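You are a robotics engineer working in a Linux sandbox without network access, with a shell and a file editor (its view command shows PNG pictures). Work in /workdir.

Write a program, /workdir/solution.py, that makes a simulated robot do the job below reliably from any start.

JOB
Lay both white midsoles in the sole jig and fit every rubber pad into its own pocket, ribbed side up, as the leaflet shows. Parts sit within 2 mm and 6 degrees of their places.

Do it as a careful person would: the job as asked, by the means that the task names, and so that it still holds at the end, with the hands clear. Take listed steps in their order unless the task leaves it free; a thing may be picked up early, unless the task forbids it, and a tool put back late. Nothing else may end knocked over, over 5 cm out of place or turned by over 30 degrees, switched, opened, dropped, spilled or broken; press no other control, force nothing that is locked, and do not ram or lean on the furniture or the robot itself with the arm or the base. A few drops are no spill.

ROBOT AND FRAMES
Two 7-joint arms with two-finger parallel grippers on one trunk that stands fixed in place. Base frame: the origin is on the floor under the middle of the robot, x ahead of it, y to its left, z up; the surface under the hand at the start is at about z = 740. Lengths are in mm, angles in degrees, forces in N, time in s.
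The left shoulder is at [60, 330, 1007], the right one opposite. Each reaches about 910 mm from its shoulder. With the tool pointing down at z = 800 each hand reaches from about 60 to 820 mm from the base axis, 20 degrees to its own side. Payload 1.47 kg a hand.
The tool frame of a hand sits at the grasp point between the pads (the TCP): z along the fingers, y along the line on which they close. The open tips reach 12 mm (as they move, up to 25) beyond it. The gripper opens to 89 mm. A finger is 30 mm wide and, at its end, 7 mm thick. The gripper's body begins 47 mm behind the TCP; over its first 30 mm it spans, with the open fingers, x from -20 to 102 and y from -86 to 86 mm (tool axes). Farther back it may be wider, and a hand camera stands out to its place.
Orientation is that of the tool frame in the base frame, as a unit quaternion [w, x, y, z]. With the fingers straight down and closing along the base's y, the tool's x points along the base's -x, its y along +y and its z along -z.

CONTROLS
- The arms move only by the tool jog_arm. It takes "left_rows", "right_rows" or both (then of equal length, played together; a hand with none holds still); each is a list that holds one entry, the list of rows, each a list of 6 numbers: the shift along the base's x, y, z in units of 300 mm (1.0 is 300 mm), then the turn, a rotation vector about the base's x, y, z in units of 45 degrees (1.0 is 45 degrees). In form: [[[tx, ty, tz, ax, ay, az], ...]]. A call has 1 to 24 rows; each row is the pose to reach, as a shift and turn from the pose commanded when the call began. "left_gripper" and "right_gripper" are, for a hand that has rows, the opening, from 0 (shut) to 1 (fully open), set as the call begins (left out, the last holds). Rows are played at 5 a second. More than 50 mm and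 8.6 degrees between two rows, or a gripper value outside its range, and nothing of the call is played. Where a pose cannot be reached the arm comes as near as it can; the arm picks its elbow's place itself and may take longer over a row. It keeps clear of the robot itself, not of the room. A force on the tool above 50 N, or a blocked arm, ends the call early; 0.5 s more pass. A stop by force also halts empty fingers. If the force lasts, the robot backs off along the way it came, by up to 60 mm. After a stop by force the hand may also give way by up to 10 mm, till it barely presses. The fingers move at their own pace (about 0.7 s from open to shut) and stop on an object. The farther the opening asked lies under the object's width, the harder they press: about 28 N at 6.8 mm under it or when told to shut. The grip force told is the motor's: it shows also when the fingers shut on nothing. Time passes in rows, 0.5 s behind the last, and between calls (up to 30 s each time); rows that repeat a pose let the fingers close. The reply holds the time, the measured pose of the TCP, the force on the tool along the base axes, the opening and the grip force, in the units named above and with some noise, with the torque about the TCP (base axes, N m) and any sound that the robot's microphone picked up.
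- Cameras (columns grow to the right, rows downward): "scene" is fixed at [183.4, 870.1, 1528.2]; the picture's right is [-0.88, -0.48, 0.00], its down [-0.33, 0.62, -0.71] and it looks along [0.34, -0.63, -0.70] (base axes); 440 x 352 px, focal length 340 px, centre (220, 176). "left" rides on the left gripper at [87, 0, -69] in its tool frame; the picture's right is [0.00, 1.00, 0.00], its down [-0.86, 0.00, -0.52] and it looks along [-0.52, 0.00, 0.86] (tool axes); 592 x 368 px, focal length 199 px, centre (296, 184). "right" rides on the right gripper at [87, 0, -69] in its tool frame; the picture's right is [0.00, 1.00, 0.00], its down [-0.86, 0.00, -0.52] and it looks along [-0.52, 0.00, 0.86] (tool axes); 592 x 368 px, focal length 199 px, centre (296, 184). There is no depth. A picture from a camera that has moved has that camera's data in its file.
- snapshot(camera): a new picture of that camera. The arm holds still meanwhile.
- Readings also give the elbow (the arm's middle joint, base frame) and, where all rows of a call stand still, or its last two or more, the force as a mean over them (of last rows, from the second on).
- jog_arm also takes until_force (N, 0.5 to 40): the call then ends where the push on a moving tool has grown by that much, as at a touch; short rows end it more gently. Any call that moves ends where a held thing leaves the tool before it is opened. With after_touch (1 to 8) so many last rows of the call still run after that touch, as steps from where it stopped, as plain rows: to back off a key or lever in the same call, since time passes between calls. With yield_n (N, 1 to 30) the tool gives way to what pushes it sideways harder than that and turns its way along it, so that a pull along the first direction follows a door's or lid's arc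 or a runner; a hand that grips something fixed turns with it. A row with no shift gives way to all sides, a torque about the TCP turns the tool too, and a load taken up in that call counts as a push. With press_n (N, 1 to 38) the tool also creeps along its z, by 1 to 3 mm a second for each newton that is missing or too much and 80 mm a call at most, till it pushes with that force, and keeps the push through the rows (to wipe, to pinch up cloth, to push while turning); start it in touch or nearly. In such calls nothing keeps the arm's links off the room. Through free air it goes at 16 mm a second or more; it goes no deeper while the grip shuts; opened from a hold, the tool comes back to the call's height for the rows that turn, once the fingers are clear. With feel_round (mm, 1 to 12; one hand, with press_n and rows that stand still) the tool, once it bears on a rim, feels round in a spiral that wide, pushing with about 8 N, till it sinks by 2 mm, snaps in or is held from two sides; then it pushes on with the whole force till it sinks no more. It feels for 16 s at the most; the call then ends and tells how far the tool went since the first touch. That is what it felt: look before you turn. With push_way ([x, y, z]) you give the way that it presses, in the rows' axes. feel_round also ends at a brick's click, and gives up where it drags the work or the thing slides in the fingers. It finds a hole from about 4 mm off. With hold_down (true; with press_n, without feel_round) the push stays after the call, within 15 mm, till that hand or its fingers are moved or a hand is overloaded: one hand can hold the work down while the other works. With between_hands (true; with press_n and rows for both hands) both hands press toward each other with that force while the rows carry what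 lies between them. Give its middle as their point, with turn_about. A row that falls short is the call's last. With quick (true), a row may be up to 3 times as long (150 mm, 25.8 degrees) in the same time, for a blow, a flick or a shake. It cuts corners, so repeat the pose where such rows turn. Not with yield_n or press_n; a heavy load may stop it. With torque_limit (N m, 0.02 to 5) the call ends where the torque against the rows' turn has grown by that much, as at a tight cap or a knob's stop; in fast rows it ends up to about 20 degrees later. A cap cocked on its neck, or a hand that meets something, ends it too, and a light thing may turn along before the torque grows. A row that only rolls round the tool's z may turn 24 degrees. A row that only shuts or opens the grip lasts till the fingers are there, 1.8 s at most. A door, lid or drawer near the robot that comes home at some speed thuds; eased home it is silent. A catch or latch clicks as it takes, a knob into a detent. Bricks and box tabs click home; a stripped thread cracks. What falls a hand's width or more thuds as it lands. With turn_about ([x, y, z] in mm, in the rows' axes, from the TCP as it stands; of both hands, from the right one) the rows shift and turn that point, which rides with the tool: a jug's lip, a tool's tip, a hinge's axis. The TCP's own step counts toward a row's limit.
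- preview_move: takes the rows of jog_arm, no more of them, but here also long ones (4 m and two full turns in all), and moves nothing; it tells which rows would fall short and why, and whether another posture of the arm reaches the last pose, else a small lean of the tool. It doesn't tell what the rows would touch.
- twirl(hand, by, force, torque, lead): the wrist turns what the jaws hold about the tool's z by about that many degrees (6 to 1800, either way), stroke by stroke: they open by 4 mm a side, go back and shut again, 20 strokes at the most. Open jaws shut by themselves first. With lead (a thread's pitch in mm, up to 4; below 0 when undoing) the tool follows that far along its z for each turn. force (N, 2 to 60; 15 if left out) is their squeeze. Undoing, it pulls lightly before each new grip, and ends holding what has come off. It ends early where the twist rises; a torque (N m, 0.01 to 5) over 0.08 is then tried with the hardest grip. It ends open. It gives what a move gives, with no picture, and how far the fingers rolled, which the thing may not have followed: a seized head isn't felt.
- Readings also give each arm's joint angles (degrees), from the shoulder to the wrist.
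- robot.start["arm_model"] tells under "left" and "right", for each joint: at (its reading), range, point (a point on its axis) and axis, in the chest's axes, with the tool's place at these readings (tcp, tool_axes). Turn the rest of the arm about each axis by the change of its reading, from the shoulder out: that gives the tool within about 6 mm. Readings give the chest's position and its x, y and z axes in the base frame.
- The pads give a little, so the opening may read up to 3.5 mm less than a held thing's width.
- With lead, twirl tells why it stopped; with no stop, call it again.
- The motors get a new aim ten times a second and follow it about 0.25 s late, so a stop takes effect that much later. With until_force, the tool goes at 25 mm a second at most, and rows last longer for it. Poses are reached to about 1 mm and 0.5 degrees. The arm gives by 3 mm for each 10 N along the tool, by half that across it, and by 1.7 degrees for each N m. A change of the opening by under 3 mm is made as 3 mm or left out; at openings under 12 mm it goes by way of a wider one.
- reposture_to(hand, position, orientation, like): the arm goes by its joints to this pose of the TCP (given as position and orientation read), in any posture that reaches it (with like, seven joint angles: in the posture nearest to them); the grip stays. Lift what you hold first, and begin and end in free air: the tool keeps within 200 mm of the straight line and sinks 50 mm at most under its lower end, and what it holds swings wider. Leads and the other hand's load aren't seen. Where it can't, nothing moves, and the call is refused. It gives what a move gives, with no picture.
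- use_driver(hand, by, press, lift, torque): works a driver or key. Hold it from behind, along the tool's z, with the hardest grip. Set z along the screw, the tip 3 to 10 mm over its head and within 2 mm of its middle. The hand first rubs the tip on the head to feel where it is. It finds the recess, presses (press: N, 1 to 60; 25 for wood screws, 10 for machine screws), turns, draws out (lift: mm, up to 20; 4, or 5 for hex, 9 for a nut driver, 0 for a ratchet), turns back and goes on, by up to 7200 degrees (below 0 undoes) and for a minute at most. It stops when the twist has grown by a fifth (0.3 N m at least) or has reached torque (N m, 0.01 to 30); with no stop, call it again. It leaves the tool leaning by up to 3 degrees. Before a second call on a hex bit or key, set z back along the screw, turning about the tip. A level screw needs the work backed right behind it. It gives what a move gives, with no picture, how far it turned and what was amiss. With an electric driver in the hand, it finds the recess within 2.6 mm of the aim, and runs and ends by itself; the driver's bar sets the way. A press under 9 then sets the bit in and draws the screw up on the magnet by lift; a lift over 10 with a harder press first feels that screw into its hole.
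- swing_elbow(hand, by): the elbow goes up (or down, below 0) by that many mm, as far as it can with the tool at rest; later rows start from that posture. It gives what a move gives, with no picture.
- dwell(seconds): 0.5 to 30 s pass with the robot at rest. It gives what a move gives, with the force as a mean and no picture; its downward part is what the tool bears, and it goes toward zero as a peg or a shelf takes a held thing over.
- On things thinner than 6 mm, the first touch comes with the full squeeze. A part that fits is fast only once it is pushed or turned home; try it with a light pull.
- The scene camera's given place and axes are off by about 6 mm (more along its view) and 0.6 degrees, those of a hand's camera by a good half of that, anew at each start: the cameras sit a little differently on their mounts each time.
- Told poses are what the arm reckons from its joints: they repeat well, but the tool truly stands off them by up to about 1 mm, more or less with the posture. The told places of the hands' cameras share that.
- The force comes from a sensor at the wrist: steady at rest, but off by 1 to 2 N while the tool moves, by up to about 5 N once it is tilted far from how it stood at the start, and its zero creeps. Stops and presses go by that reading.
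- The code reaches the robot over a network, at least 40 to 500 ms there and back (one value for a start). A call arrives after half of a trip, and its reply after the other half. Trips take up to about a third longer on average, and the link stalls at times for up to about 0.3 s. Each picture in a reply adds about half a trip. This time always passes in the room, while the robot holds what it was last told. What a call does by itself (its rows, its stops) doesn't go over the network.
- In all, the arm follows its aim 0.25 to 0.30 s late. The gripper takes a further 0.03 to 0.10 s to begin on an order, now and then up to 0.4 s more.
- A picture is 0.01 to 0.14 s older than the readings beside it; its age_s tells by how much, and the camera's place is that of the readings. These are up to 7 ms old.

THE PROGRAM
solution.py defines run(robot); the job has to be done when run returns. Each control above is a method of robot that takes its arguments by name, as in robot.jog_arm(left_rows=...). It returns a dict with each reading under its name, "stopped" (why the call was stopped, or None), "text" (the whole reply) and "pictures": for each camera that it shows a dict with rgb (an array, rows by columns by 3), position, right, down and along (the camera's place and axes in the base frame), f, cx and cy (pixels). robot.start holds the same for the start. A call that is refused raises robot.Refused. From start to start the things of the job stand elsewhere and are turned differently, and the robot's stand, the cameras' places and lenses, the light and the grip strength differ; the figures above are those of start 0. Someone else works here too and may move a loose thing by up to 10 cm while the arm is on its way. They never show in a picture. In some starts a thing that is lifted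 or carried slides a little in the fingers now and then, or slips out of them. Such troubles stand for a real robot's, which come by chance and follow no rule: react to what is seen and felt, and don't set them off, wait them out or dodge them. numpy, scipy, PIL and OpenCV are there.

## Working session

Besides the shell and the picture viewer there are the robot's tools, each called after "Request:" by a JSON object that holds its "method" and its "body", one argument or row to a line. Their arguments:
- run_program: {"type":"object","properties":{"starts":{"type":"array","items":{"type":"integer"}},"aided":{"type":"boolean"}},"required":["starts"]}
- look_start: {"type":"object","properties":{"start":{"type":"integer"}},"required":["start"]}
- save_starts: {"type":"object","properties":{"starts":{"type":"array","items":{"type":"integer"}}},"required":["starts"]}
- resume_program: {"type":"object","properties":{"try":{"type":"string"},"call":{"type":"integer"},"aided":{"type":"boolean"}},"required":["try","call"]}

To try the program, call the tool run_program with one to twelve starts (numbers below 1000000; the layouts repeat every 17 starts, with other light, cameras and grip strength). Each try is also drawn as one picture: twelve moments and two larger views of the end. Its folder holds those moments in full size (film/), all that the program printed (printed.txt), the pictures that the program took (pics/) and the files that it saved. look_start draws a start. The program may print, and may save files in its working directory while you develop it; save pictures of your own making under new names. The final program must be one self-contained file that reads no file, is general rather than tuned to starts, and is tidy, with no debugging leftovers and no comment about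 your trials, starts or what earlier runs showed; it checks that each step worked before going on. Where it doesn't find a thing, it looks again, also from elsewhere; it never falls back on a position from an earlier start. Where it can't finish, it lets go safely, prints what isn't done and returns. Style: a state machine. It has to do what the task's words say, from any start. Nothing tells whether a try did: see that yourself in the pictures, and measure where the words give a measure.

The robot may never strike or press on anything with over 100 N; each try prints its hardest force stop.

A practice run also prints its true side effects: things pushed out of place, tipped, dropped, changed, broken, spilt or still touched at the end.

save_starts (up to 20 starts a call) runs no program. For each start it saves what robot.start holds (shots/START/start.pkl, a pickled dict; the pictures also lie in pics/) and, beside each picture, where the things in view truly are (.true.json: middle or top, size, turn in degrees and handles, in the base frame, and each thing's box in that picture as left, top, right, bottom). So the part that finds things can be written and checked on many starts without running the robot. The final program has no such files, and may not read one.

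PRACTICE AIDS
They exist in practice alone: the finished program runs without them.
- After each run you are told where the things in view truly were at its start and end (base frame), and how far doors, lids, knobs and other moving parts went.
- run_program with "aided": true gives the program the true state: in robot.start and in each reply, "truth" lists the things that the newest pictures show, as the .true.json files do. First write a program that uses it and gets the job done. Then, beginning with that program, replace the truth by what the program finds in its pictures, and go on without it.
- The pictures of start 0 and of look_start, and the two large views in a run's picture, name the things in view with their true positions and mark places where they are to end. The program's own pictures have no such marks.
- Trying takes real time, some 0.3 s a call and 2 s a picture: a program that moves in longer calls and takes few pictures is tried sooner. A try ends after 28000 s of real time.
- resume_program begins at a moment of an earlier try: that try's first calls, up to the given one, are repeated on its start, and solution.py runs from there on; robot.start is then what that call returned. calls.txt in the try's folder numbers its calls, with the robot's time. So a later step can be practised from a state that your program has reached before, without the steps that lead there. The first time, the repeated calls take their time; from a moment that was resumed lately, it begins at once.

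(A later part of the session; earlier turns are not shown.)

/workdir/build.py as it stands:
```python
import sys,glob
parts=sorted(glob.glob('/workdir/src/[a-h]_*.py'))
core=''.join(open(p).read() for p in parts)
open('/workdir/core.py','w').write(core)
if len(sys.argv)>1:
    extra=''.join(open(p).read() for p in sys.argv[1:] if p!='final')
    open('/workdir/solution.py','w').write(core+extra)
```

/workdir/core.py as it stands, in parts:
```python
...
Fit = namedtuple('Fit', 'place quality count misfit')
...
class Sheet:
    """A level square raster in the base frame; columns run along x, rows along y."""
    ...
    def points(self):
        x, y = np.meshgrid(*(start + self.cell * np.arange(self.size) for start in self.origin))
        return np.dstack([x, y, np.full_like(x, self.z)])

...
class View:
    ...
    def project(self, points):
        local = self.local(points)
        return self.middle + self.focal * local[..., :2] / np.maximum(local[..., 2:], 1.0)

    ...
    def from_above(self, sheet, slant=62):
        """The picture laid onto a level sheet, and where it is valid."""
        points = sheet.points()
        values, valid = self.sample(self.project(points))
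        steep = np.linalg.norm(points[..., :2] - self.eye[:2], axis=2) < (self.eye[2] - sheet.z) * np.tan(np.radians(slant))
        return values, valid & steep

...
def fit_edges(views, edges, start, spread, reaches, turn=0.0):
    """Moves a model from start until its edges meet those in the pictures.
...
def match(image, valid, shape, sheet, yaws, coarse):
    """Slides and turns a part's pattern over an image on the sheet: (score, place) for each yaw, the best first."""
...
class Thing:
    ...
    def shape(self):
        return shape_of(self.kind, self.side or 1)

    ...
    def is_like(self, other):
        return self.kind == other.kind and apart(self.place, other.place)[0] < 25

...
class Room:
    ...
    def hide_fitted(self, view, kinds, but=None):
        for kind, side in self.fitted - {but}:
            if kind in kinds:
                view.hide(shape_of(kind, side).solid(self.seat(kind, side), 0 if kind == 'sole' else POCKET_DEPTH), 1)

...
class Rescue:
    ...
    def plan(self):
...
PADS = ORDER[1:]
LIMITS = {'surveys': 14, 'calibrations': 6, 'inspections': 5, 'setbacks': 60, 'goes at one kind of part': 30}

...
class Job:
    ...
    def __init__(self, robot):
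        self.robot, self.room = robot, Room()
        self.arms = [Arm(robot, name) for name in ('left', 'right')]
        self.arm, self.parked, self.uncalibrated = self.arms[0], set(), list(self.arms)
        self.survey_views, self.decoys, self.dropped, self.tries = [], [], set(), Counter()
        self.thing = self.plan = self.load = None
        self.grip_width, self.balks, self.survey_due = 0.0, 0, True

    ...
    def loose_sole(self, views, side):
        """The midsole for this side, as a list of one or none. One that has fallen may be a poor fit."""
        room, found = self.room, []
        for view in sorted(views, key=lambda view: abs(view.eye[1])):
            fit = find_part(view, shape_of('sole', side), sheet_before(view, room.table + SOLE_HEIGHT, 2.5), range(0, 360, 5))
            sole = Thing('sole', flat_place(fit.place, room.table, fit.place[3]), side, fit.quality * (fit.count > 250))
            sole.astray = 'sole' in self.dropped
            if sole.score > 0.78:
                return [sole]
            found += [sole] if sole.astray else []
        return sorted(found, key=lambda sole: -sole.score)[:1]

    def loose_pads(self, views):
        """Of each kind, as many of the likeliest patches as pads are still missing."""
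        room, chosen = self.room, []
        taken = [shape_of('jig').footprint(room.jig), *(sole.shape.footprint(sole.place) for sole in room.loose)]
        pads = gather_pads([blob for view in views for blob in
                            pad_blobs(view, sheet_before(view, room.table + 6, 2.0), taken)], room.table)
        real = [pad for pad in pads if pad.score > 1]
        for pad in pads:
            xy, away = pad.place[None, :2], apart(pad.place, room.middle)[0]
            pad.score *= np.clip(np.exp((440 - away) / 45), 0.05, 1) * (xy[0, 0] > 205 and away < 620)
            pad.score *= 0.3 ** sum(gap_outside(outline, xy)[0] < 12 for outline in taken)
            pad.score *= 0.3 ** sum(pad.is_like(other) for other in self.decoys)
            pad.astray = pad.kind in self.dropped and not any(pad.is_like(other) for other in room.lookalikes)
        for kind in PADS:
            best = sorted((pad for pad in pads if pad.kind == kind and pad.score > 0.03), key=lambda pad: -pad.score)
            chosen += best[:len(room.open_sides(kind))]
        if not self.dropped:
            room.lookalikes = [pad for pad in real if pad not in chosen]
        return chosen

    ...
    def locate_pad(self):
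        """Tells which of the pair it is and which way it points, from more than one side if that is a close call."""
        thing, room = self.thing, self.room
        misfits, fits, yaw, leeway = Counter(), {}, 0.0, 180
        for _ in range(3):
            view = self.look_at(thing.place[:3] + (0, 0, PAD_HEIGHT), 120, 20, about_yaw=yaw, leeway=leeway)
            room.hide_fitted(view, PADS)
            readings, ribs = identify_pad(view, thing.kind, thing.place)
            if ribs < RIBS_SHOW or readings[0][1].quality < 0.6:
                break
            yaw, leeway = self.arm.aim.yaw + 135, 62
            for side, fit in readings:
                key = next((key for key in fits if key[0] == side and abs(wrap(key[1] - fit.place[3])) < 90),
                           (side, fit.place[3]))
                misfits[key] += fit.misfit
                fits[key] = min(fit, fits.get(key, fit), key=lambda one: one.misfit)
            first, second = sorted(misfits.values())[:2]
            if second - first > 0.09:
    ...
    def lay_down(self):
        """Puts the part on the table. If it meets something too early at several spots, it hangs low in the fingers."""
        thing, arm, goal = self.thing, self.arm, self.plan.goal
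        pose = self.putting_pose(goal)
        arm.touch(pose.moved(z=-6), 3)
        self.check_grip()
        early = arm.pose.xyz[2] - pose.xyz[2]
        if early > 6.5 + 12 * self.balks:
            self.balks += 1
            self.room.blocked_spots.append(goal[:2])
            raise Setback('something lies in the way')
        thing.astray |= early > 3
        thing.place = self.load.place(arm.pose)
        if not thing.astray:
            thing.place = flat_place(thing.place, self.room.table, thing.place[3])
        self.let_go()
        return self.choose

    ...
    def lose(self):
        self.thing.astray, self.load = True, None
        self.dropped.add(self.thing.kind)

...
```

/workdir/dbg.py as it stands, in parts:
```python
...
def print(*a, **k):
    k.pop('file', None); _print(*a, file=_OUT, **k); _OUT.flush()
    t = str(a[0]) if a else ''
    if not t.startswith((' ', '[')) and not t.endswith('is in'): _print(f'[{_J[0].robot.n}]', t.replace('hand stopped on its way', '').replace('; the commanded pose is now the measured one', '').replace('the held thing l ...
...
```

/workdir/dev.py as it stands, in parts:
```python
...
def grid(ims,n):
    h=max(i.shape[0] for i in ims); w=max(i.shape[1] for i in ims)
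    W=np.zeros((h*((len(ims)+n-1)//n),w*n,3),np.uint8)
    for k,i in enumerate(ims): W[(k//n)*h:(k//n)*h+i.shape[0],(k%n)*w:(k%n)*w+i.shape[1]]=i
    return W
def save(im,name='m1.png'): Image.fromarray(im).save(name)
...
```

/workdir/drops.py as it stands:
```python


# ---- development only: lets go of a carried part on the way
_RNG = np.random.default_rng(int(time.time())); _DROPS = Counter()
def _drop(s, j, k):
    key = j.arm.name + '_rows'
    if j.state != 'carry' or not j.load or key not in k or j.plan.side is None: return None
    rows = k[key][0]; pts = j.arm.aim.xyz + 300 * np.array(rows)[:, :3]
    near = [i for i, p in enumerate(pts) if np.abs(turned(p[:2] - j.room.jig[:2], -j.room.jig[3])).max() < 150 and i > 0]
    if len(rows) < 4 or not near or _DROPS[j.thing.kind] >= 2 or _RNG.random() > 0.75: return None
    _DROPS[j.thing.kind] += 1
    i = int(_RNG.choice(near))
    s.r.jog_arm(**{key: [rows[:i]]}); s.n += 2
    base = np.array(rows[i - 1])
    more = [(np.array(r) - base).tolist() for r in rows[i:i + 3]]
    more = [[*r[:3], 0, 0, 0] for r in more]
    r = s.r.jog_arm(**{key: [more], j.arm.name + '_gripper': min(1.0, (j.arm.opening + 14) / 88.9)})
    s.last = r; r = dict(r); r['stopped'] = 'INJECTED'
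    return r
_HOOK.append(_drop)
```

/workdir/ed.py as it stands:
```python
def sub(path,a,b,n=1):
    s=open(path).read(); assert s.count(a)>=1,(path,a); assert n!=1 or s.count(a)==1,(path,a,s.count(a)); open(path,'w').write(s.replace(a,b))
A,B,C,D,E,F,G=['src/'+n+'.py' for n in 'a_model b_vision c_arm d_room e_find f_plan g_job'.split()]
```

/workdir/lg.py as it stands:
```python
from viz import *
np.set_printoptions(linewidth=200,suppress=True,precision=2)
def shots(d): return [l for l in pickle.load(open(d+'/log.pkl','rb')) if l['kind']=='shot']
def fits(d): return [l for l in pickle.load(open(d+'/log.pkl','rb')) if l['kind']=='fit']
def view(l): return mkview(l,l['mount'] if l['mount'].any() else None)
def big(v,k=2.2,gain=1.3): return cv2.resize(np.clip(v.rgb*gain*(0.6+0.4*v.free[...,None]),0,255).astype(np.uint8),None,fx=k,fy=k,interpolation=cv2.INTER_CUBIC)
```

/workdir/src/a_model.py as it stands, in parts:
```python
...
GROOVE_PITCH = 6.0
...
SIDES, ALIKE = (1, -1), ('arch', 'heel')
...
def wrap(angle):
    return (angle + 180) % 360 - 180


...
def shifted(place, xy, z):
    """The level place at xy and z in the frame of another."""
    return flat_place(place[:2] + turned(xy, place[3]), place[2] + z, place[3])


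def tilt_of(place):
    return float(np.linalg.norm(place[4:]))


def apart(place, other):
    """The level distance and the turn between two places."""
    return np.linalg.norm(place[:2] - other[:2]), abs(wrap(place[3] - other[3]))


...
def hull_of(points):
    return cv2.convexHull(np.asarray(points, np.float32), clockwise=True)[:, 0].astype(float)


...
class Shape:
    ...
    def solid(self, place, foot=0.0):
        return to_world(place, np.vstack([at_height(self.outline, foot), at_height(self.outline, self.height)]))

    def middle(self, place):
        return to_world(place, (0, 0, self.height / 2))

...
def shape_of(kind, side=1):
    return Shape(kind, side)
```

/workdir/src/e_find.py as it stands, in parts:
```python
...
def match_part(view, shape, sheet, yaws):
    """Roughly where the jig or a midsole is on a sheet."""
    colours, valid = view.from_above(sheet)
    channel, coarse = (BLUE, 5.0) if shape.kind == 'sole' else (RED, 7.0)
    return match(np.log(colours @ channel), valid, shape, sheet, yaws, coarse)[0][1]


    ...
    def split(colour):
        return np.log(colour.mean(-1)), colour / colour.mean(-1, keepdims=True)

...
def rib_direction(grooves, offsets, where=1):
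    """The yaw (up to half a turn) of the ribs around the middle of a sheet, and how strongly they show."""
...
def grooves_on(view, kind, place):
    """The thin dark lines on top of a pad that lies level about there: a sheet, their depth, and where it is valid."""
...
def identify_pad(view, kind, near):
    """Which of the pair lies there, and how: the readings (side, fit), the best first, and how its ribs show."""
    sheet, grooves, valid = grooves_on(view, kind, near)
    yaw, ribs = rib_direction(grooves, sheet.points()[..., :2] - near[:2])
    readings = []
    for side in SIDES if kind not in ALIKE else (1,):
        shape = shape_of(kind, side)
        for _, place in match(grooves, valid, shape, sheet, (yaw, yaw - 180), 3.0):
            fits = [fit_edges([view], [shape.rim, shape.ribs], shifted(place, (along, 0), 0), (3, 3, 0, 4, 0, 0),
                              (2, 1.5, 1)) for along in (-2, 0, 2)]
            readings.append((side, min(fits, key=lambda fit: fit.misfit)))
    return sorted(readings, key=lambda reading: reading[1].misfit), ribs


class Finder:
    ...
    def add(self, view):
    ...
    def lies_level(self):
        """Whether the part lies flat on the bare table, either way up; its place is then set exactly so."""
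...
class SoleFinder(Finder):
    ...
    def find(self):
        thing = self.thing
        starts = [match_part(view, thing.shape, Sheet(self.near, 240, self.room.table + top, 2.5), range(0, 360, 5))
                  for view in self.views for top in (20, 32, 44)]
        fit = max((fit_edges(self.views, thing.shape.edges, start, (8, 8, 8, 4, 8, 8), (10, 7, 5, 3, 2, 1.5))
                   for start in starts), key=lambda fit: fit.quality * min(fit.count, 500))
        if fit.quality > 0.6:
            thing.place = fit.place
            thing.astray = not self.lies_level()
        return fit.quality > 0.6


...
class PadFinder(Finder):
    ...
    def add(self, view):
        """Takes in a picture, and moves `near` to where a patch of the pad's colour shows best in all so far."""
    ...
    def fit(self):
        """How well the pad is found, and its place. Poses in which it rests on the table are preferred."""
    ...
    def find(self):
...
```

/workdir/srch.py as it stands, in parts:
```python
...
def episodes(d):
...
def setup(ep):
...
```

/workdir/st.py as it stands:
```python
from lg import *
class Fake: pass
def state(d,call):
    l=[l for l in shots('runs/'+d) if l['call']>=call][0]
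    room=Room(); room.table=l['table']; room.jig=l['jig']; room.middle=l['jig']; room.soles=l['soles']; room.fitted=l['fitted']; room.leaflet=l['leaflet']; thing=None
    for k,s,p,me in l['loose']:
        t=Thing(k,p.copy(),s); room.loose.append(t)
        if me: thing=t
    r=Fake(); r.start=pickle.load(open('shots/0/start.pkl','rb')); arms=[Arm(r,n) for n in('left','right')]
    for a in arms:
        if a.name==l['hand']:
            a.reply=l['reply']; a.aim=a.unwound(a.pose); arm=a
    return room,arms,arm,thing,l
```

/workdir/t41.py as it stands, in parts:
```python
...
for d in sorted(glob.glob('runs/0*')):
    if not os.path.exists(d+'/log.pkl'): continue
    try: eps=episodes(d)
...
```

View /workdir/m1.png

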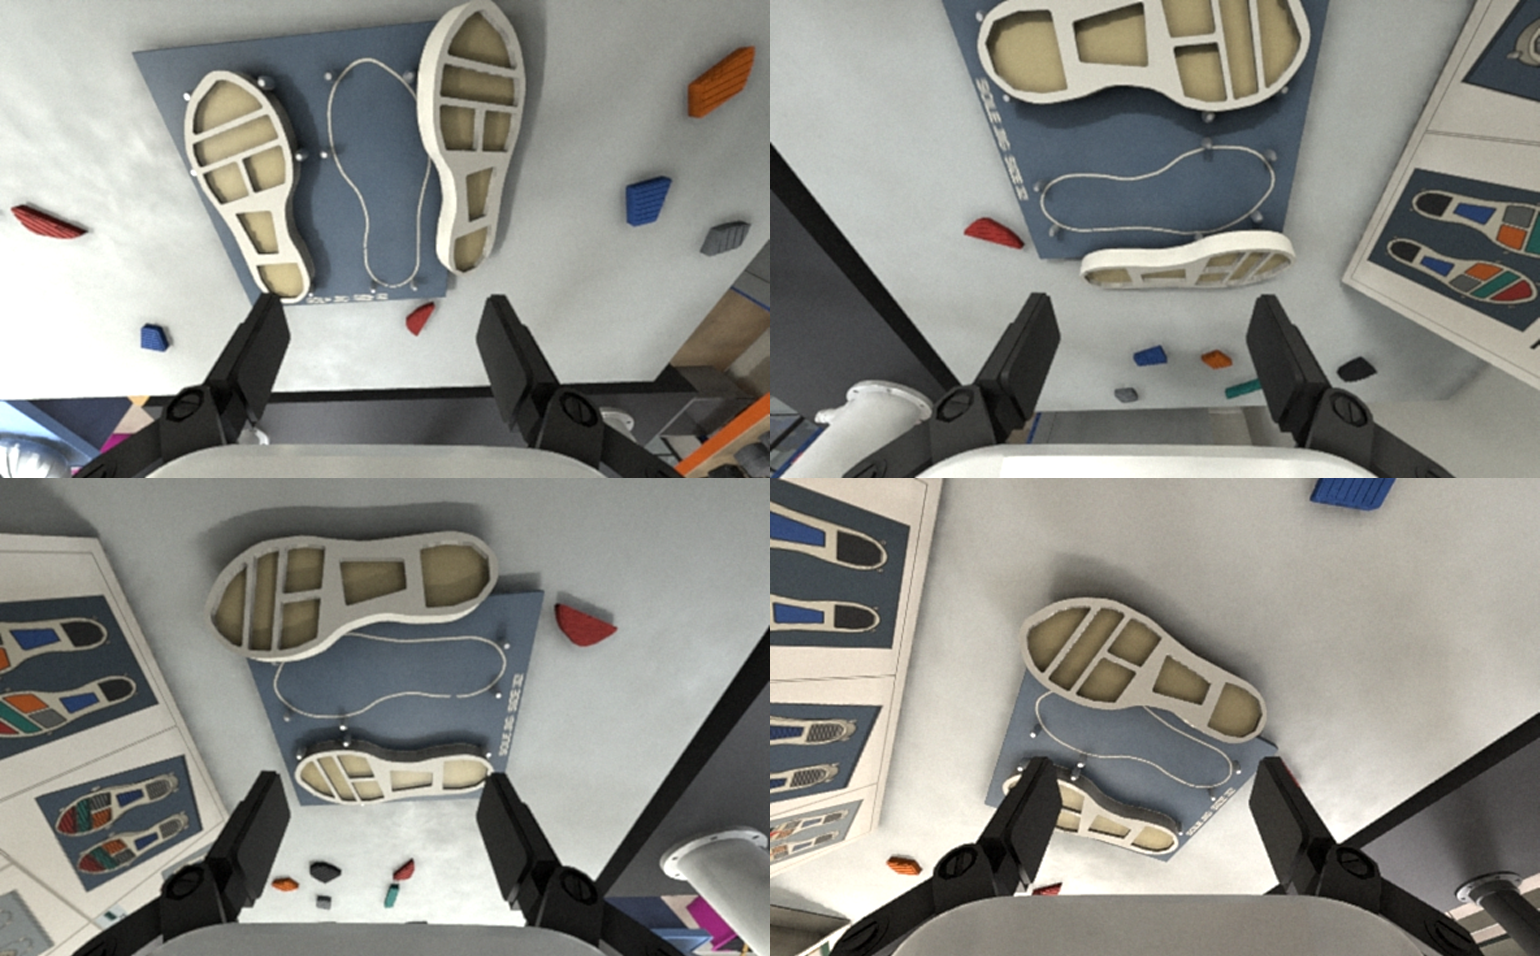

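```bash
cd /workdir && cat > t43.py <<'E'
from st import *
import sys
ims=[]
for a in sys.argv[1:]:
    d,c=a.split(':'); room,arms,arm,thing,l=state(d,int(c)); v=view(l); room.hide_fitted(v,PADS)
    print(l['call'],l['state'],thing.kind,thing.place,v.eye)
    r,ribs=identify_pad(v,thing.kind,thing.place); print(ribs)
    for s,f in r: print('  ',s,f)
    im=big(v,1.3); S=shape_of(thing.kind,r[0][0])
    cv2.polylines(im,[np.round(hull_of(v.project(S.solid(r[0][1].place)))*1.3).astype(np.int32)],True,(255,255,0),1)
    ims.append(im)
dev.save(dev.grid(ims,2))
E
python t43.py 031_start32:495 031_start32:398 031_start33:130 | cut -c1-200; grep -B12 -A8 "no arch" runs/031_start33/full.txt | cut -c1-330
```

```text
497 locate toe [516.31 358.68 740.19   0.     0.     0.  ] [515.98 382.5  880.99]
0.050025431497270074
   1 Fit(place=array([ 515.91,  367.32,  740.19, -140.59,    0.  ,    0.  ]), quality=0.4015444015444015, count=259, misfit=0.5318825306005026)
   -1 Fit(place=array([ 510.35,  362.77,  740.19, -140.36,   -0.  ,    0.  ]), quality=0.3552123552123552, count=259, misfit=0.5925091523490106)
   -1 Fit(place=array([519.16, 367.91, 740.19,  40.02,  -0.  ,   0.  ]), quality=0.3281853281853282, count=259, misfit=0.6066940538076946)
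   1 Fit(place=array([518.  , 366.85, 740.19,  38.86,  -0.  ,   0.  ]), quality=0.36293436293436293, count=259, misfit=0.6634760702386667)
399 approach outer [582.25 214.67 740.19 -20.92   0.    -0.  ] [618.21 301.69 880.75]
0.02729775731501019
   1 Fit(place=array([576.76, 216.88, 740.19, -21.67,   0.  ,   0.  ]), quality=0.688034188034188, count=234, misfit=0.2299175342499431)
   -1 Fit(place=array([580.29, 216.19, 740.19, 158.37,  -0.  ,  -0.  ]), quality=0.6196581196581197, count=234, misfit=0.3845894306075724)
   1 Fit(place=array([575.82, 211.46, 740.19, 158.27,  -0.  ,  -0.  ]), quality=0.4188034188034188, count=234, misfit=0.3953089607572828)
   -1 Fit(place=array([577.31, 216.63, 740.19, -21.67,   0.  ,  -0.  ]), quality=0.49145299145299143, count=234, misfit=0.4847984947955151)
     truth arch plate off [-0.2, -0.0, -0.4] tilt 0 z [785.0, 796.0]
     fit fit_held q 1.0 n 103 mis 0.04 d [-0.0, 0.0, -0.0, -0.0, -0.0, 0.0]
     fit refit_sole q 0.96 n 454 mis 0.08 d [-0.1, -0.7, 0.0, -0.1, 0.0, 0.0]
[124 t=257] insert want [573.88, 120.04, 795.07] tilt 0 w 42.5
     touch [574.2, 120.2, 795.5] f [-0.1, 0.0, 0.1] w 42.5 
[126 t=261] check 
     truth arch plate off [53.7, -138.0, 24.6] tilt 0 z [765.0, 775.0]
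     fit refit_sole q 0.99 n 459 mis 0.04 d [-0.3, 0.0, -0.0, -0.0, 0.0, 0.0]
     fit shows_seated q 0.98 n 171 mis 0.03 d [0.4, -0.2, 0.0, 0.2, 0.0, 0.0]
arch +1 is in
[130 t=265] choose 
[130 t=265] locate 
locate: no arch where one was expected
[132 t=269] recover 
[133 t=271] choose 
[133 t=271] survey 
[152 t=313] calibrate 
[152 t=313] take_stock 
[152 t=313] choose table 740.37 jig [591.6, 61.3, 740.4, 270.4] leaflet [772.5, 98.5, 740.4, -96.5] [('arch', 0.7, [397.0, -220.0]), ('heel', 3.8, [589.0, 437.0]), ('heel', 1.9, [389.0, -150.0]), ('outer', 3.5, [759.0, -269.0]), ('outer', 2.5, [441.0, 272.0]), ('inner', 3.6, [685.0, -243.0]), ('inner', 3.5, [710.0, 394.0]), ('to
[152 t=313] search 
      swing_elbow [-8.6, -31.4, -7.9, 134.2, -4.4, 77.2, -150.5] 328.4Traceback (most recent call last):
  File "/workdir/t43.py", line 6, in <module>
    print(l['call'],l['state'],thing.kind,thing.place,v.eye)
                               ^^^^^^^^^^
AttributeError: 'NoneType' object has no attribute 'kind'
```

View /workdir/m1.png

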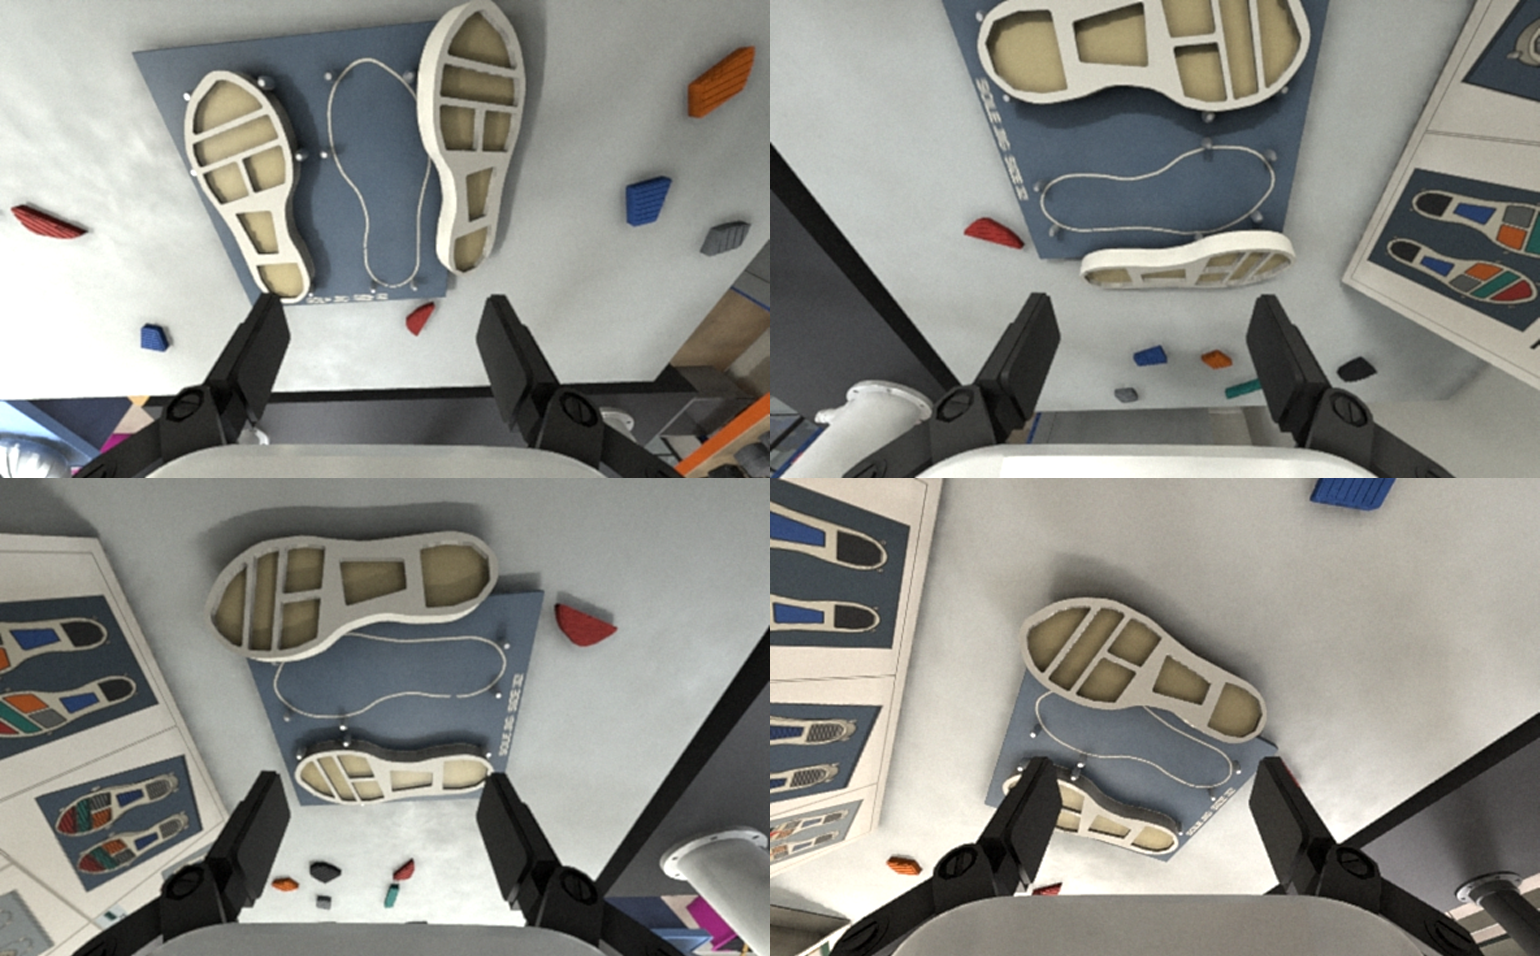

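```bash
cd /workdir && python t43.py 031_start32:495 031_start32:398 031_start33:131 | cut -c1-200 | tail -5
```

```text
   -1 Fit(place=array([577.31, 216.63, 740.19, -21.67,   0.  ,  -0.  ]), quality=0.49145299145299143, count=234, misfit=0.4847984947955151)
132 locate arch [ 397.25 -219.58  740.37    0.      0.      0.  ] [ 396.98 -237.8   878.34]
0.09339532703991962
   1 Fit(place=array([ 398.8 , -223.74,  740.37, -114.47,   -0.  ,   -0.  ]), quality=0.6148867313915858, count=309, misfit=0.4316312925869651)
   1 Fit(place=array([ 401.15, -227.99,  740.37,   65.1 ,    0.  ,   -0.  ]), quality=0.459546925566343, count=309, misfit=0.638357198828787)
```

View /workdir/m1.png

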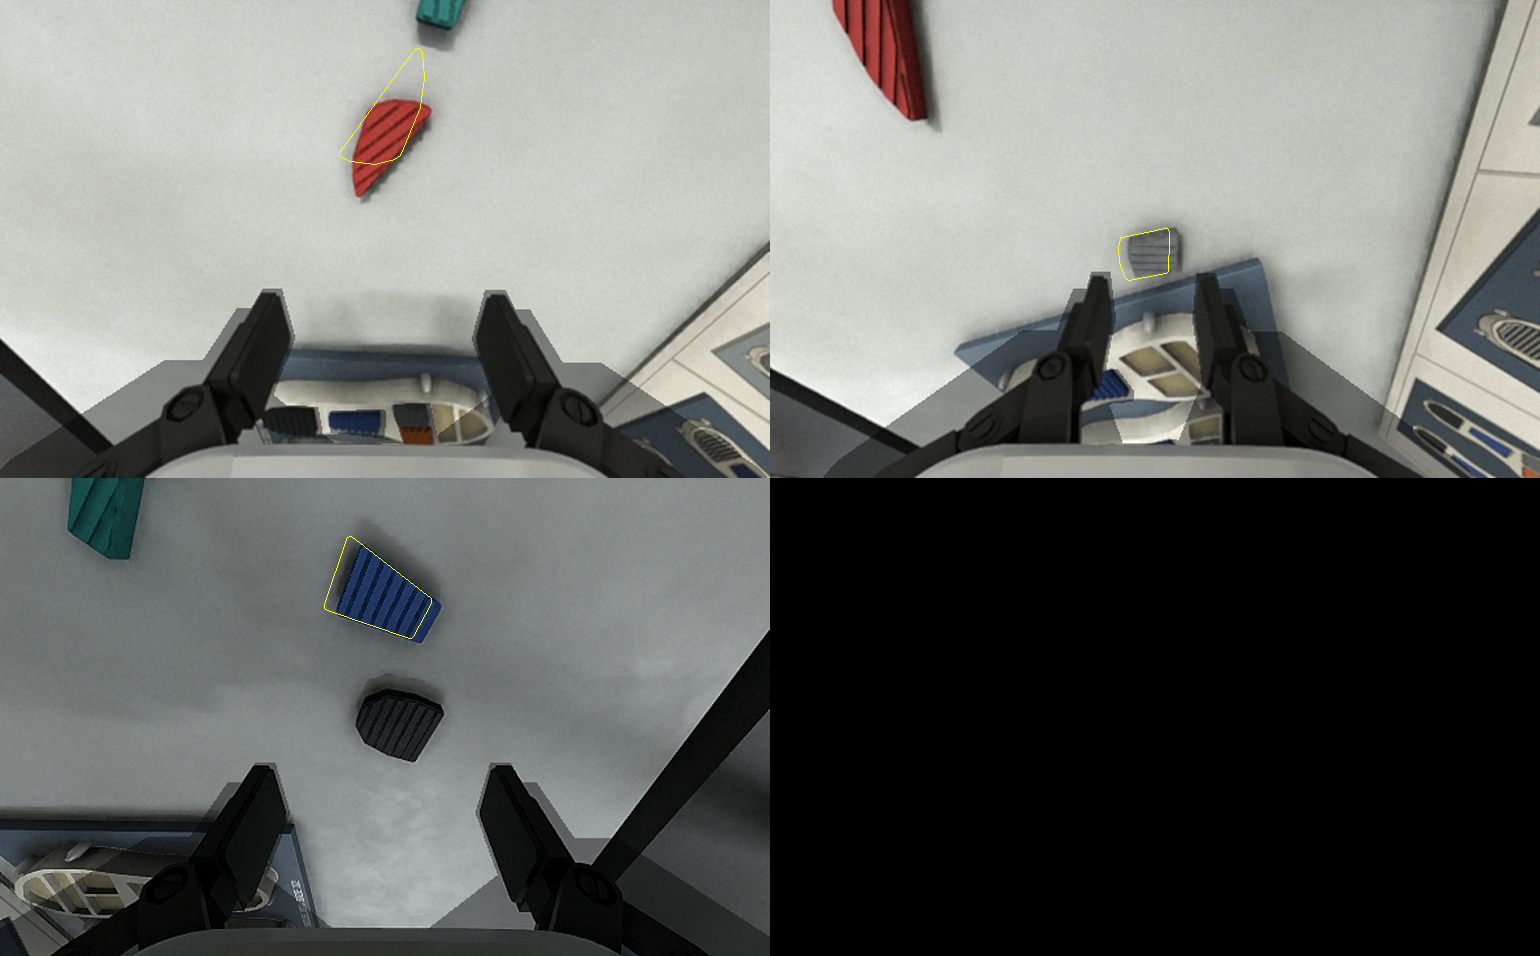

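```bash
cd /workdir && cat > t44.py <<'E'
from lg import *
import glob,sys,time
from multiprocessing import Pool
def one(d):
    out=[]
    for l in shots(d):
        if l['state']!='locate' or l['thing'][0]=='sole' or not l['truth']: continue
        kind,side,place=l['thing']; v=view(l)
        ts=[x for x in l['truth'] if kind in x['name'] and 'jig' not in x['name']]
        if not ts: continue
        tr=min(ts,key=lambda x:np.linalg.norm(np.array(x['centre'][:2])-place[:2])); off=np.linalg.norm(np.array(tr['centre'][:2])-place[:2])
        if off>15 or tr['tilt']>3: continue
        t0=time.time(); r,ribs=identify_pad(v,kind,place); f=r[0][1]
        out.append((d[5:],l['call'],kind,round(off),round(ribs,3),round(f.quality,2),round(f.misfit,2),round(r[1][1].misfit-f.misfit,2),round(np.linalg.norm(f.place[:2]-tr['centre'][:2]),1),round(wrap(f.place[3]-tr['yaw'])),time.time()-t0))
    return out
if __name__=='__main__':
    with Pool(2) as p: R=sum(p.map(one,sorted(glob.glob('runs/026_*')+glob.glob('runs/028_*')+glob.glob('runs/031_*'))),[])
    for r in R:
        if r[5]<0.72 or r[8]>3 or abs(r[9])>5: print(*r[:10])
    print(len(R),'q',np.mean([r[5] for r in R]),'margin<0.09',np.mean([r[7]<0.09 for r in R]),'t',np.mean([r[10] for r in R]))
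E
python build.py; OMP_NUM_THREADS=1 python t44.py
```

```text
026_start18 196 outer 2 0.096 0.71 0.3 0.12 3.2 -1
026_start21 95 arch 4 0.106 0.65 0.4 0.28 6.2 0
026_start28 96 arch 4 0.112 0.71 0.38 0.26 5.8 1
028_start24 92 arch 3 0.101 0.69 0.42 0.18 6.3 0
028_start24 206 outer 2 0.046 0.69 0.35 0.04 1.2 -180
028_start26 294 toe 1 0.055 0.96 0.05 0.37 3.2 1
031_start29 120 arch 4 0.076 0.7 0.37 0.24 5.9 0
031_start32 497 toe 3 0.05 0.4 0.53 0.06 10.5 179
031_start33 132 arch 5 0.093 0.61 0.43 0.21 7.3 1
031_start33 163 arch 0 0.085 0.7 0.38 0.17 6.0 0
298 q 0.9282214765100671 margin<0.09 0.06711409395973154 t 0.30852817048962483
```

```bash
cd /workdir && python - <<'E'
from ed import *
sub(E,"""            fits = [fit_edges([view], [shape.rim, shape.ribs], shifted(place, (along, 0), 0), (3, 3, 0, 4, 0, 0),
                              (2, 1.5, 1)) for along in (-2, 0, 2)]
            readings.append((side, min(fits, key=lambda fit: fit.misfit)))
""","""            best = Fit(place, 0.0, 0, np.inf)
            for shifts in ([(0, GROOVE_PITCH * k) for k in range(-2, 3)], [(-2.5, 0), (2.5, 0)]):
                fits = [fit_edges([view], [shape.rim, shape.ribs], shifted(best.place, shift, 0), (3, 3, 0, 4, 0, 0),
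                                  (2, 1.5, 1)) for shift in shifts]
                best = min(best, *fits, key=lambda fit: fit.misfit)
            readings.append((side, best))
""")
E
python build.py; OMP_NUM_THREADS=1 python t44.py
```

```text
028_start24 206 outer 2 0.046 0.72 0.35 0.02 1.0 -180
028_start26 294 toe 1 0.055 0.96 0.05 0.37 3.2 1
031_start32 497 toe 3 0.05 0.31 0.43 0.0 13.0 179
298 q 0.9333221476510067 margin<0.09 0.07046979865771812 t 0.5195072297281866
```

```bash
cd /workdir && cat > t45.py <<'E'
from st import *
import sys
ims=[]
for a in sys.argv[1:]:
    d,c=a.split(':'); room,arms,arm,thing,l=state(d,int(c)); v=view(l); room.hide_fitted(v,PADS)
    sheet,g,valid=grooves_on(v,thing.kind,thing.place); yaw,ribs=rib_direction(g,sheet.points()[...,:2]-thing.place[:2]); print(yaw,ribs,[ (x['centre'],x['yaw']) for x in l['truth'] if thing.kind in x['name']])
    col,_=v.from_above(sheet)
    for side in SIDES:
        S=shape_of(thing.kind,side)
        for sc,p in match(g,valid,S,sheet,(yaw,yaw-180),3.0):
            f=fit_edges([v],[S.rim,S.ribs],p,(3,3,0,4,0,0),(2,1.5,1)); print(side,round(sc,2),p,f)
    ims+=[cv2.resize(x,(480,480),interpolation=cv2.INTER_CUBIC) for x in (np.clip(col,0,255).astype(np.uint8),np.repeat(np.clip(255+g*600,0,255).astype(np.uint8)[...,None],3,2))]
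dev.save(dev.grid(ims,2))
E
python t45.py 031_start32:495 028_start24:206 | cut -c1-220
```

```text
40.0 0.050025431497270074 [([514.0, 357.0, 745.0], 40.0), ([610.0, 19.0, 770.0], -89.0)]
1 0.62 [517.01 366.38 740.19  40.     0.     0.  ] Fit(place=array([518.  , 366.85, 740.19,  38.86,  -0.  ,   0.  ]), quality=0.36293436293436293, count=259, misfit=0.6634760702386667)
1 0.6 [ 513.51  365.68  740.19 -140.      0.      0.  ] Fit(place=array([ 515.11,  366.64,  740.19, -140.6 ,    0.  ,   -0.  ]), quality=0.416988416988417, count=259, misfit=0.5357997967466687)
-1 0.52 [ 508.61  361.48  740.19 -140.      0.      0.  ] Fit(place=array([ 509.13,  361.79,  740.19, -140.41,   -0.  ,    0.  ]), quality=0.33976833976833976, count=259, misfit=0.6079356410122898)
-1 0.51 [519.81 368.48 740.19  40.     0.     0.  ] Fit(place=array([519.16, 367.91, 740.19,  40.02,  -0.  ,   0.  ]), quality=0.3281853281853282, count=259, misfit=0.6066940538076946)
142.0 0.04622300281578466 [([829.0, 296.0, 745.0], 141.0), ([622.0, -63.0, 770.0], -89.0)]
1 0.85 [828.07 297.11 739.97 142.     0.     0.  ] Fit(place=array([829.02, 297.18, 739.97, 141.36,   0.  ,   0.  ]), quality=0.6837606837606838, count=234, misfit=0.3837068192535461)
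1 0.77 [825.97 297.81 739.97 -38.     0.     0.  ] Fit(place=array([828.21, 297.04, 739.97, -38.53,  -0.  ,   0.  ]), quality=0.6752136752136753, count=234, misfit=0.36294225859611073)
-1 0.83 [828.07 297.11 739.97 142.     0.     0.  ] Fit(place=array([828.81, 297.4 , 739.97, 141.46,   0.  ,  -0.  ]), quality=0.6410256410256411, count=234, misfit=0.3950853536462326)
-1 0.8 [828.77 295.71 739.97 -38.     0.     0.  ] Fit(place=array([828.66, 296.68, 739.97, -38.65,  -0.  ,   0.  ]), quality=0.6367521367521367, count=234, misfit=0.4115342521132491)
```

View /workdir/m1.png

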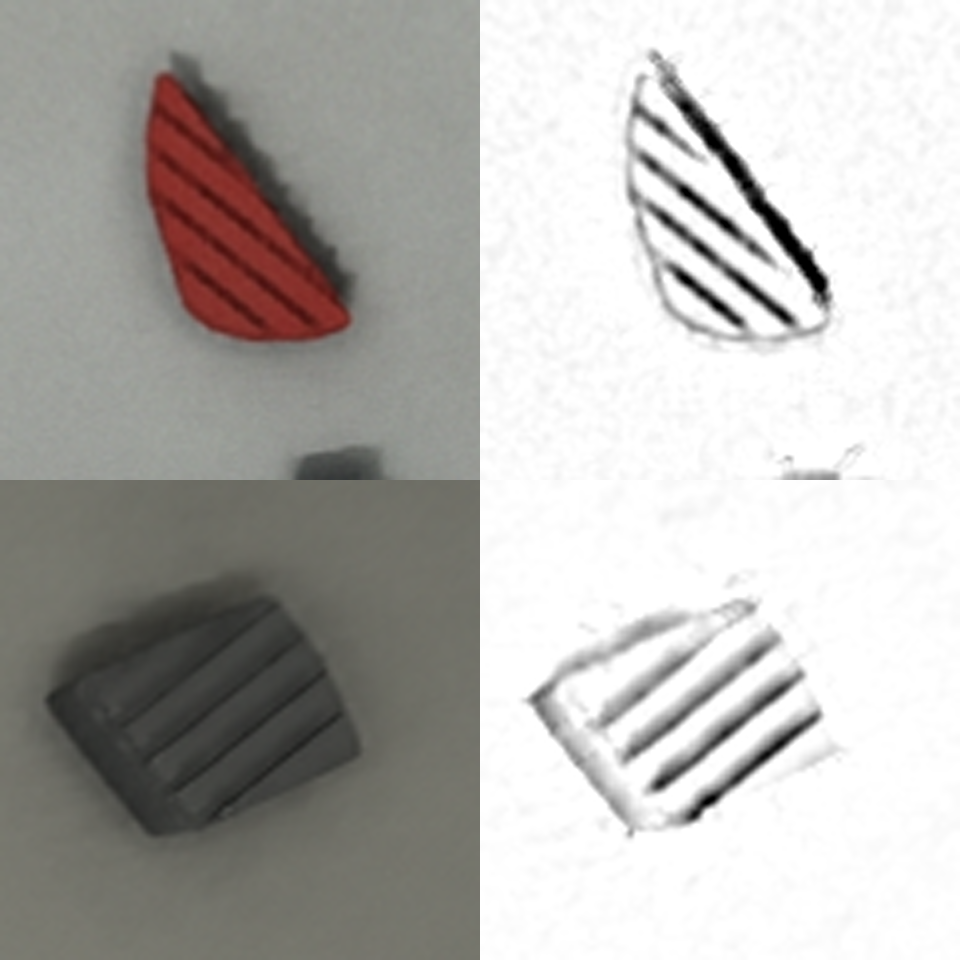

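```bash
cd /workdir && python - <<'E'
from ed import *
sub(E,"""            best = Fit(place, 0.0, 0, np.inf)
            for shifts in ([(0, GROOVE_PITCH * k) for k in range(-2, 3)], [(-2.5, 0), (2.5, 0)]):
                fits = [fit_edges([view], [shape.rim, shape.ribs], shifted(best.place, shift, 0), (3, 3, 0, 4, 0, 0),
                                  (2, 1.5, 1)) for shift in shifts]
                best = min(best, *fits, key=lambda fit: fit.misfit)
            readings.append((side, best))
""","""            by_outline = fit_edges([view], [shape.rim], np.r_[near[:2], place[2:]], (6, 6, 0, 1, 0, 0), (8, 5, 3)).place
            shifts = ((0, 0), (-2, 0), (2, 0), (0, -GROOVE_PITCH), (0, GROOVE_PITCH))
            fits = [fit_edges([view], [shape.rim, shape.ribs], start, (3, 3, 0, 4, 0, 0), (2, 1.5, 1))
                    for start in (by_outline, *(shifted(place, shift, 0) for shift in shifts))]
            readings.append((side, min(fits, key=lambda fit: fit.misfit)))
""")
E
python build.py; OMP_NUM_THREADS=1 python t44.py
```

```text
026_start18 196 outer 2 0.096 0.71 0.3 0.12 3.2 -1
028_start24 206 outer 2 0.046 0.69 0.35 0.02 1.2 -180
028_start26 294 toe 1 0.055 0.96 0.05 0.37 3.2 1
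298 q 0.9362751677852349 margin<0.09 0.06711409395973154 t 0.6007905470444852
```

```bash
cd /workdir && cat > t46.py <<'E'
from srch import *
import glob,os,time
from multiprocessing import Pool
def one(a):
    d,i=a; ep=episodes(d)[i]; f,tr=setup(ep); t0=time.time(); ok=f.find(); t=f.thing
    return d[5:],i,ok,np.round(t.shape.middle(t.place)-tr['centre']),round(tilt_of(t.place)),tr['tilt'],tr['centre'],round(time.time()-t0),getattr(f,'dbg','')
if __name__=='__main__':
    J=[]
    for d in sorted(glob.glob('runs/01[2-9]*')+glob.glob('runs/0[2-9]*')):
        if os.path.exists(d+'/log.pkl'): J+=[(d,i) for i,ep in enumerate(episodes(d)) if ep[0]['thing'][0]=='sole' and ep[0]['truth']]
    with Pool(2) as p:
        for r in p.map(one,J): print(*r)
E
OMP_NUM_THREADS=1 python t46.py
```

```text
016_start3 0 True [-0.  0. -0.] 0 0 [592.0, 214.0, 761.0] 8 
016_start3 1 True [ 0.  0. -0.] 0 0 [591.0, 105.0, 761.0] 8 
016_start4 0 True [ 1. -1. -0.] 0 0 [592.0, -94.0, 761.0] 8 
016_start4 1 True [1. 0. 0.] 0 0 [592.0, 14.0, 761.0] 8 
017_start4 0 True [ 0. -0.  0.] 0 0 [586.0, -225.0, 749.0] 7 
018_start7 0 True [ 0.  1. -0.] 0 0 [625.0, 202.0, 749.0] 8 
021_start11 0 True [-1.  1. -0.] 24 25 [558.0, -161.0, 763.0] 8 
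021_start11 1 True [-0.  1. -0.] 9 10 [566.0, -179.0, 757.0] 8 
021_start11 2 True [0. 0. 0.] 0 0 [523.0, -220.0, 749.0] 8 
021_start16 0 True [ 0.  0. -0.] 24 24 [600.0, -66.0, 763.0] 8 
021_start16 1 True [-0. -0. -0.] 10 10 [603.0, -75.0, 757.0] 8 
021_start16 2 True [ 0. -0. -0.] 0 0 [597.0, -137.0, 749.0] 8 
031_start32 0 False [-23.  70. -15.] 0 26 [548.0, -53.0, 764.0] 8 
031_start32 1 True [ 1. -0.  0.] 25 26 [548.0, -53.0, 764.0] 7 
031_start32 2 True [ 1. -0.  0.] 7 8 [552.0, -75.0, 756.0] 8 
031_start32 3 True [ 1. -0.  0.] 0 0 [557.0, -116.0, 749.0] 8 
```

```bash
cd /workdir && cat > t47.py <<'E'
from srch import *
for d,i in (('031_start32',0),('031_start32',1),('021_start11',0),('021_start16',0)):
  ep=episodes('runs/'+d)[i]; f,tr=setup(ep); t=f.thing; print(tr['centre'],tr['yaw'],tr['tilt'])
  for v in f.views:
    for top in (20,32,44):
        s=match_part(v,t.shape,Sheet(f.near,240,f.room.table+top,2.5),range(0,360,5))
        fs=[fit_edges(f.views,t.shape.edges,s+(0,0,0,0,0,roll),(8,8,8,4,8,8),(10,7,5,3,2,1.5)) for roll in (0,-22,22)]
        print('  ',s[:4],[(round(x.quality,2),round(tilt_of(x.place))) for x in fs])
E
python t47.py
```

```text
[548.0, -53.0, 764.0] -85.0 26
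   [547.65 -53.3  742.19 270.  ] [(0.45, 20), (0.29, 5), (0.57, 24)]
   [547.65 -50.8  754.19 270.  ] [(0.49, 21), (0.33, 7), (0.6, 25)]
   [602.65  11.7  766.19 285.  ] [(0.17, 4), (0.15, 15), (0.14, 29)]
   [ 580.15 -205.8   742.19   30.  ] [(0.13, 5), (0.17, 23), (0.15, 22)]
   [547.65 -55.8  754.19 275.  ] [(0.51, 22), (0.3, 9), (0.65, 25)]
   [375.15 -78.3  766.19 350.  ] [(0.1, 5), (0.1, 24), (0.09, 15)]
   [547.65 -50.8  742.19 275.  ] [(0.45, 18), (0.26, 3), (0.58, 24)]
   [547.65 -53.3  754.19 275.  ] [(0.52, 22), (0.31, 8), (0.61, 25)]
   [545.15 -53.3  766.19 270.  ] [(0.52, 23), (0.3, 12), (0.67, 25)]
[548.0, -53.0, 764.0] -85.0 26
   [550.66 -54.7  742.19 275.  ] [(0.85, 25), (0.39, 10), (0.85, 25)]
   [548.16 -52.2  754.19 270.  ] [(0.85, 25), (0.38, 10), (0.85, 25)]
   [595.66  10.3  766.19 285.  ] [(0.18, 9), (0.17, 14), (0.17, 23)]
   [548.16 -52.2  742.19 270.  ] [(0.84, 24), (0.35, 2), (0.85, 25)]
   [550.66 -54.7  754.19 275.  ] [(0.85, 25), (0.59, 17), (0.85, 25)]
   [550.66 -59.7  766.19 275.  ] [(0.85, 25), (0.8, 23), (0.56, 26)]
   [548.16 -52.2  742.19 275.  ] [(0.85, 25), (0.32, 2), (0.85, 25)]
   [550.66 -52.2  754.19 275.  ] [(0.85, 25), (0.38, 10), (0.85, 25)]
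   [ 395.66 -104.7   766.19  350.  ] [(0.1, 3), (0.08, 20), (0.11, 23)]
[558.0, -161.0, 763.0] -89.0 25
   [ 554.12 -161.99  742.03  270.  ] [(0.82, 24), (0.36, 6), (0.82, 24)]
   [ 556.62 -166.99  754.03  275.  ] [(0.82, 24), (0.36, 9), (0.82, 24)]
   [376.62  55.51 766.03  60.  ] [(0.11, 2), (0.08, 24), (0.1, 20)]
   [ 559.12 -164.49  742.03  265.  ] [(0.81, 23), (0.35, 5), (0.82, 24)]
   [ 556.62 -164.49  754.03  270.  ] [(0.82, 24), (0.46, 16), (0.82, 24)]
   [409.12  33.01 766.03  65.  ] [(0.11, 4), (0.08, 25), (0.09, 14)]
   [ 559.12 -159.49  742.03  270.  ] [(0.79, 22), (0.36, 5), (0.82, 24)]
   [ 556.62 -159.49  754.03  270.  ] [(0.82, 24), (0.4, 12), (0.82, 24)]
   [406.62   8.01 766.03  55.  ] [(0.09, 4), (0.08, 21), (0.08, 30)]
[600.0, -66.0, 763.0] -89.0 24
   [599.37 -67.57 741.68 270.  ] [(0.6, 20), (0.35, 6), (0.79, 24)]
   [599.37 -67.57 753.68 270.  ] [(0.78, 23), (0.48, 17), (0.79, 24)]
   [ 461.87 -182.57  765.68  245.  ] [(0.19, 5), (0.18, 8), (0.16, 21)]
   [ 394.37 -152.57  741.68  160.  ] [(0.11, 5), (0.11, 21), (0.06, 22)]
   [ 411.87 -102.57  753.68  330.  ] [(0.05, 3), (0.04, 20), (0.05, 20)]
   [359.37 -82.57 765.68  65.  ] [(0.1, 1), (0.14, 19), (0.08, 17)]
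   [599.37 -65.07 741.68 270.  ] [(0.54, 20), (0.34, 6), (0.78, 24)]
   [601.87 -65.07 753.68 270.  ] [(0.77, 23), (0.41, 14), (0.79, 24)]
   [596.87 -67.57 765.68 270.  ] [(0.78, 24), (0.47, 17), (0.79, 24)]
```

```bash
cd /workdir && python - <<'E'
from ed import *
sub(E,"""        fit = max((fit_edges(self.views, thing.shape.edges, start, (8, 8, 8, 4, 8, 8), (10, 7, 5, 3, 2, 1.5))
                   for start in starts), key=lambda fit: fit.quality * min(fit.count, 500))
""","""        for _ in range(3):
            fit = max((fit_edges(self.views, thing.shape.edges, start, (8, 8, 8, 4, 8, 8), (10, 7, 5, 3, 2, 1.5))
                       for start in starts), key=lambda fit: fit.quality * min(fit.count, 500))
            starts = [fit.place + (0, 0, 0, 0, 0, roll) for roll in (0, -12, 12)]
        self.dbg = round(fit.quality, 2)
""")
E
python build.py; OMP_NUM_THREADS=1 python t46.py;  python - <<'E'
from ed import *
sub(E,"""        self.dbg = round(fit.quality, 2)
""","")
E
```

```text
016_start3 0 True [-0.  0. -0.] 0 0 [592.0, 214.0, 761.0] 9 0.99
016_start3 1 True [ 0.  0. -0.] 0 0 [591.0, 105.0, 761.0] 9 0.98
016_start4 0 True [ 1. -1. -0.] 0 0 [592.0, -94.0, 761.0] 9 0.96
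016_start4 1 True [1. 0. 0.] 0 0 [592.0, 14.0, 761.0] 9 0.99
017_start4 0 True [ 0. -0.  0.] 0 0 [586.0, -225.0, 749.0] 9 0.99
018_start7 0 True [ 0.  1. -0.] 0 0 [625.0, 202.0, 749.0] 9 0.99
021_start11 0 True [-1.  1.  0.] 24 25 [558.0, -161.0, 763.0] 9 0.82
021_start11 1 True [-0.  1. -0.] 10 10 [566.0, -179.0, 757.0] 9 0.97
021_start11 2 True [0. 0. 0.] 0 0 [523.0, -220.0, 749.0] 8 0.99
021_start16 0 True [ 0.  0. -0.] 24 24 [600.0, -66.0, 763.0] 7 0.79
021_start16 1 True [-0. -0. -0.] 10 10 [603.0, -75.0, 757.0] 8 0.96
021_start16 2 True [ 0. -0. -0.] 0 0 [597.0, -137.0, 749.0] 8 0.98
031_start32 0 True [-1.  0. -1.] 25 26 [548.0, -53.0, 764.0] 9 0.65
031_start32 1 True [ 1. -0.  0.] 26 26 [548.0, -53.0, 764.0] 9 0.85
031_start32 2 True [ 1. -0.  0.] 7 8 [552.0, -75.0, 756.0] 8 0.95
031_start32 3 True [ 1. -0.  0.] 0 0 [557.0, -116.0, 749.0] 10 0.97
```

```bash
cd /workdir && python - <<'E'
from ed import *
sub(E,"""        if fit.quality > 0.6:
            thing.place = fit.place
            thing.astray = not self.lies_level()
        return fit.quality > 0.6""","""        if fit.quality > 0.5:
            thing.place = fit.place
            thing.astray = not self.lies_level()
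        return fit.quality > 0.5""")
sub(G,"self.survey_views, self.decoys, self.dropped, self.tries = [], [], set(), Counter()","self.survey_views, self.decoys, self.fallen, self.tries = [], [], [], Counter()")
sub(G,"sole.astray = 'sole' in self.dropped","sole.astray = any(other.kind == 'sole' for other in self.fallen)")
sub(G,"""            pad.astray = pad.kind in self.dropped and not any(pad.is_like(other) for other in room.lookalikes)
""","""            gaps = [apart(pad.place, other.place)[0] for other in self.fallen if other.kind == pad.kind]
            pad.astray = bool(gaps) and not any(pad.is_like(other) for other in room.lookalikes)
            pad.score *= 4 if pad.astray and min(gaps) < 110 else 1
""")
sub(G,"        if not self.dropped:","        if not self.fallen:")
sub(G,"        self.dropped.add(self.thing.kind)","        self.fallen.append(self.thing)")
sub(G,"""        if not thing.astray:
            return self.locate
""","""        if not thing.astray:
            return self.locate
        self.fallen.append(thing)
""")
sub(G,"'surveys': 14","'surveys': 20")
sub('drops.py',"or key not in k or j.plan.side is None: return None","or key not in k: return None")
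sub('drops.py',"""    if len(rows) < 4 or not near or _DROPS[j.thing.kind] >= 2 or _RNG.random() > 0.75: return None""","""    if _RNG.random() < 0.55: near = list(range(1, len(rows) - 1))
    if len(rows) < 4 or not near or _DROPS[j.thing.kind] >= (1 if j.thing.kind == 'sole' else 2) or _RNG.random() > 0.6: return None""")
E
grep -n "dropped" src/*.py dbg.py res.py; python build.py dbg.py drops.py && python -c "import solution"
```

```text
(no output)
```

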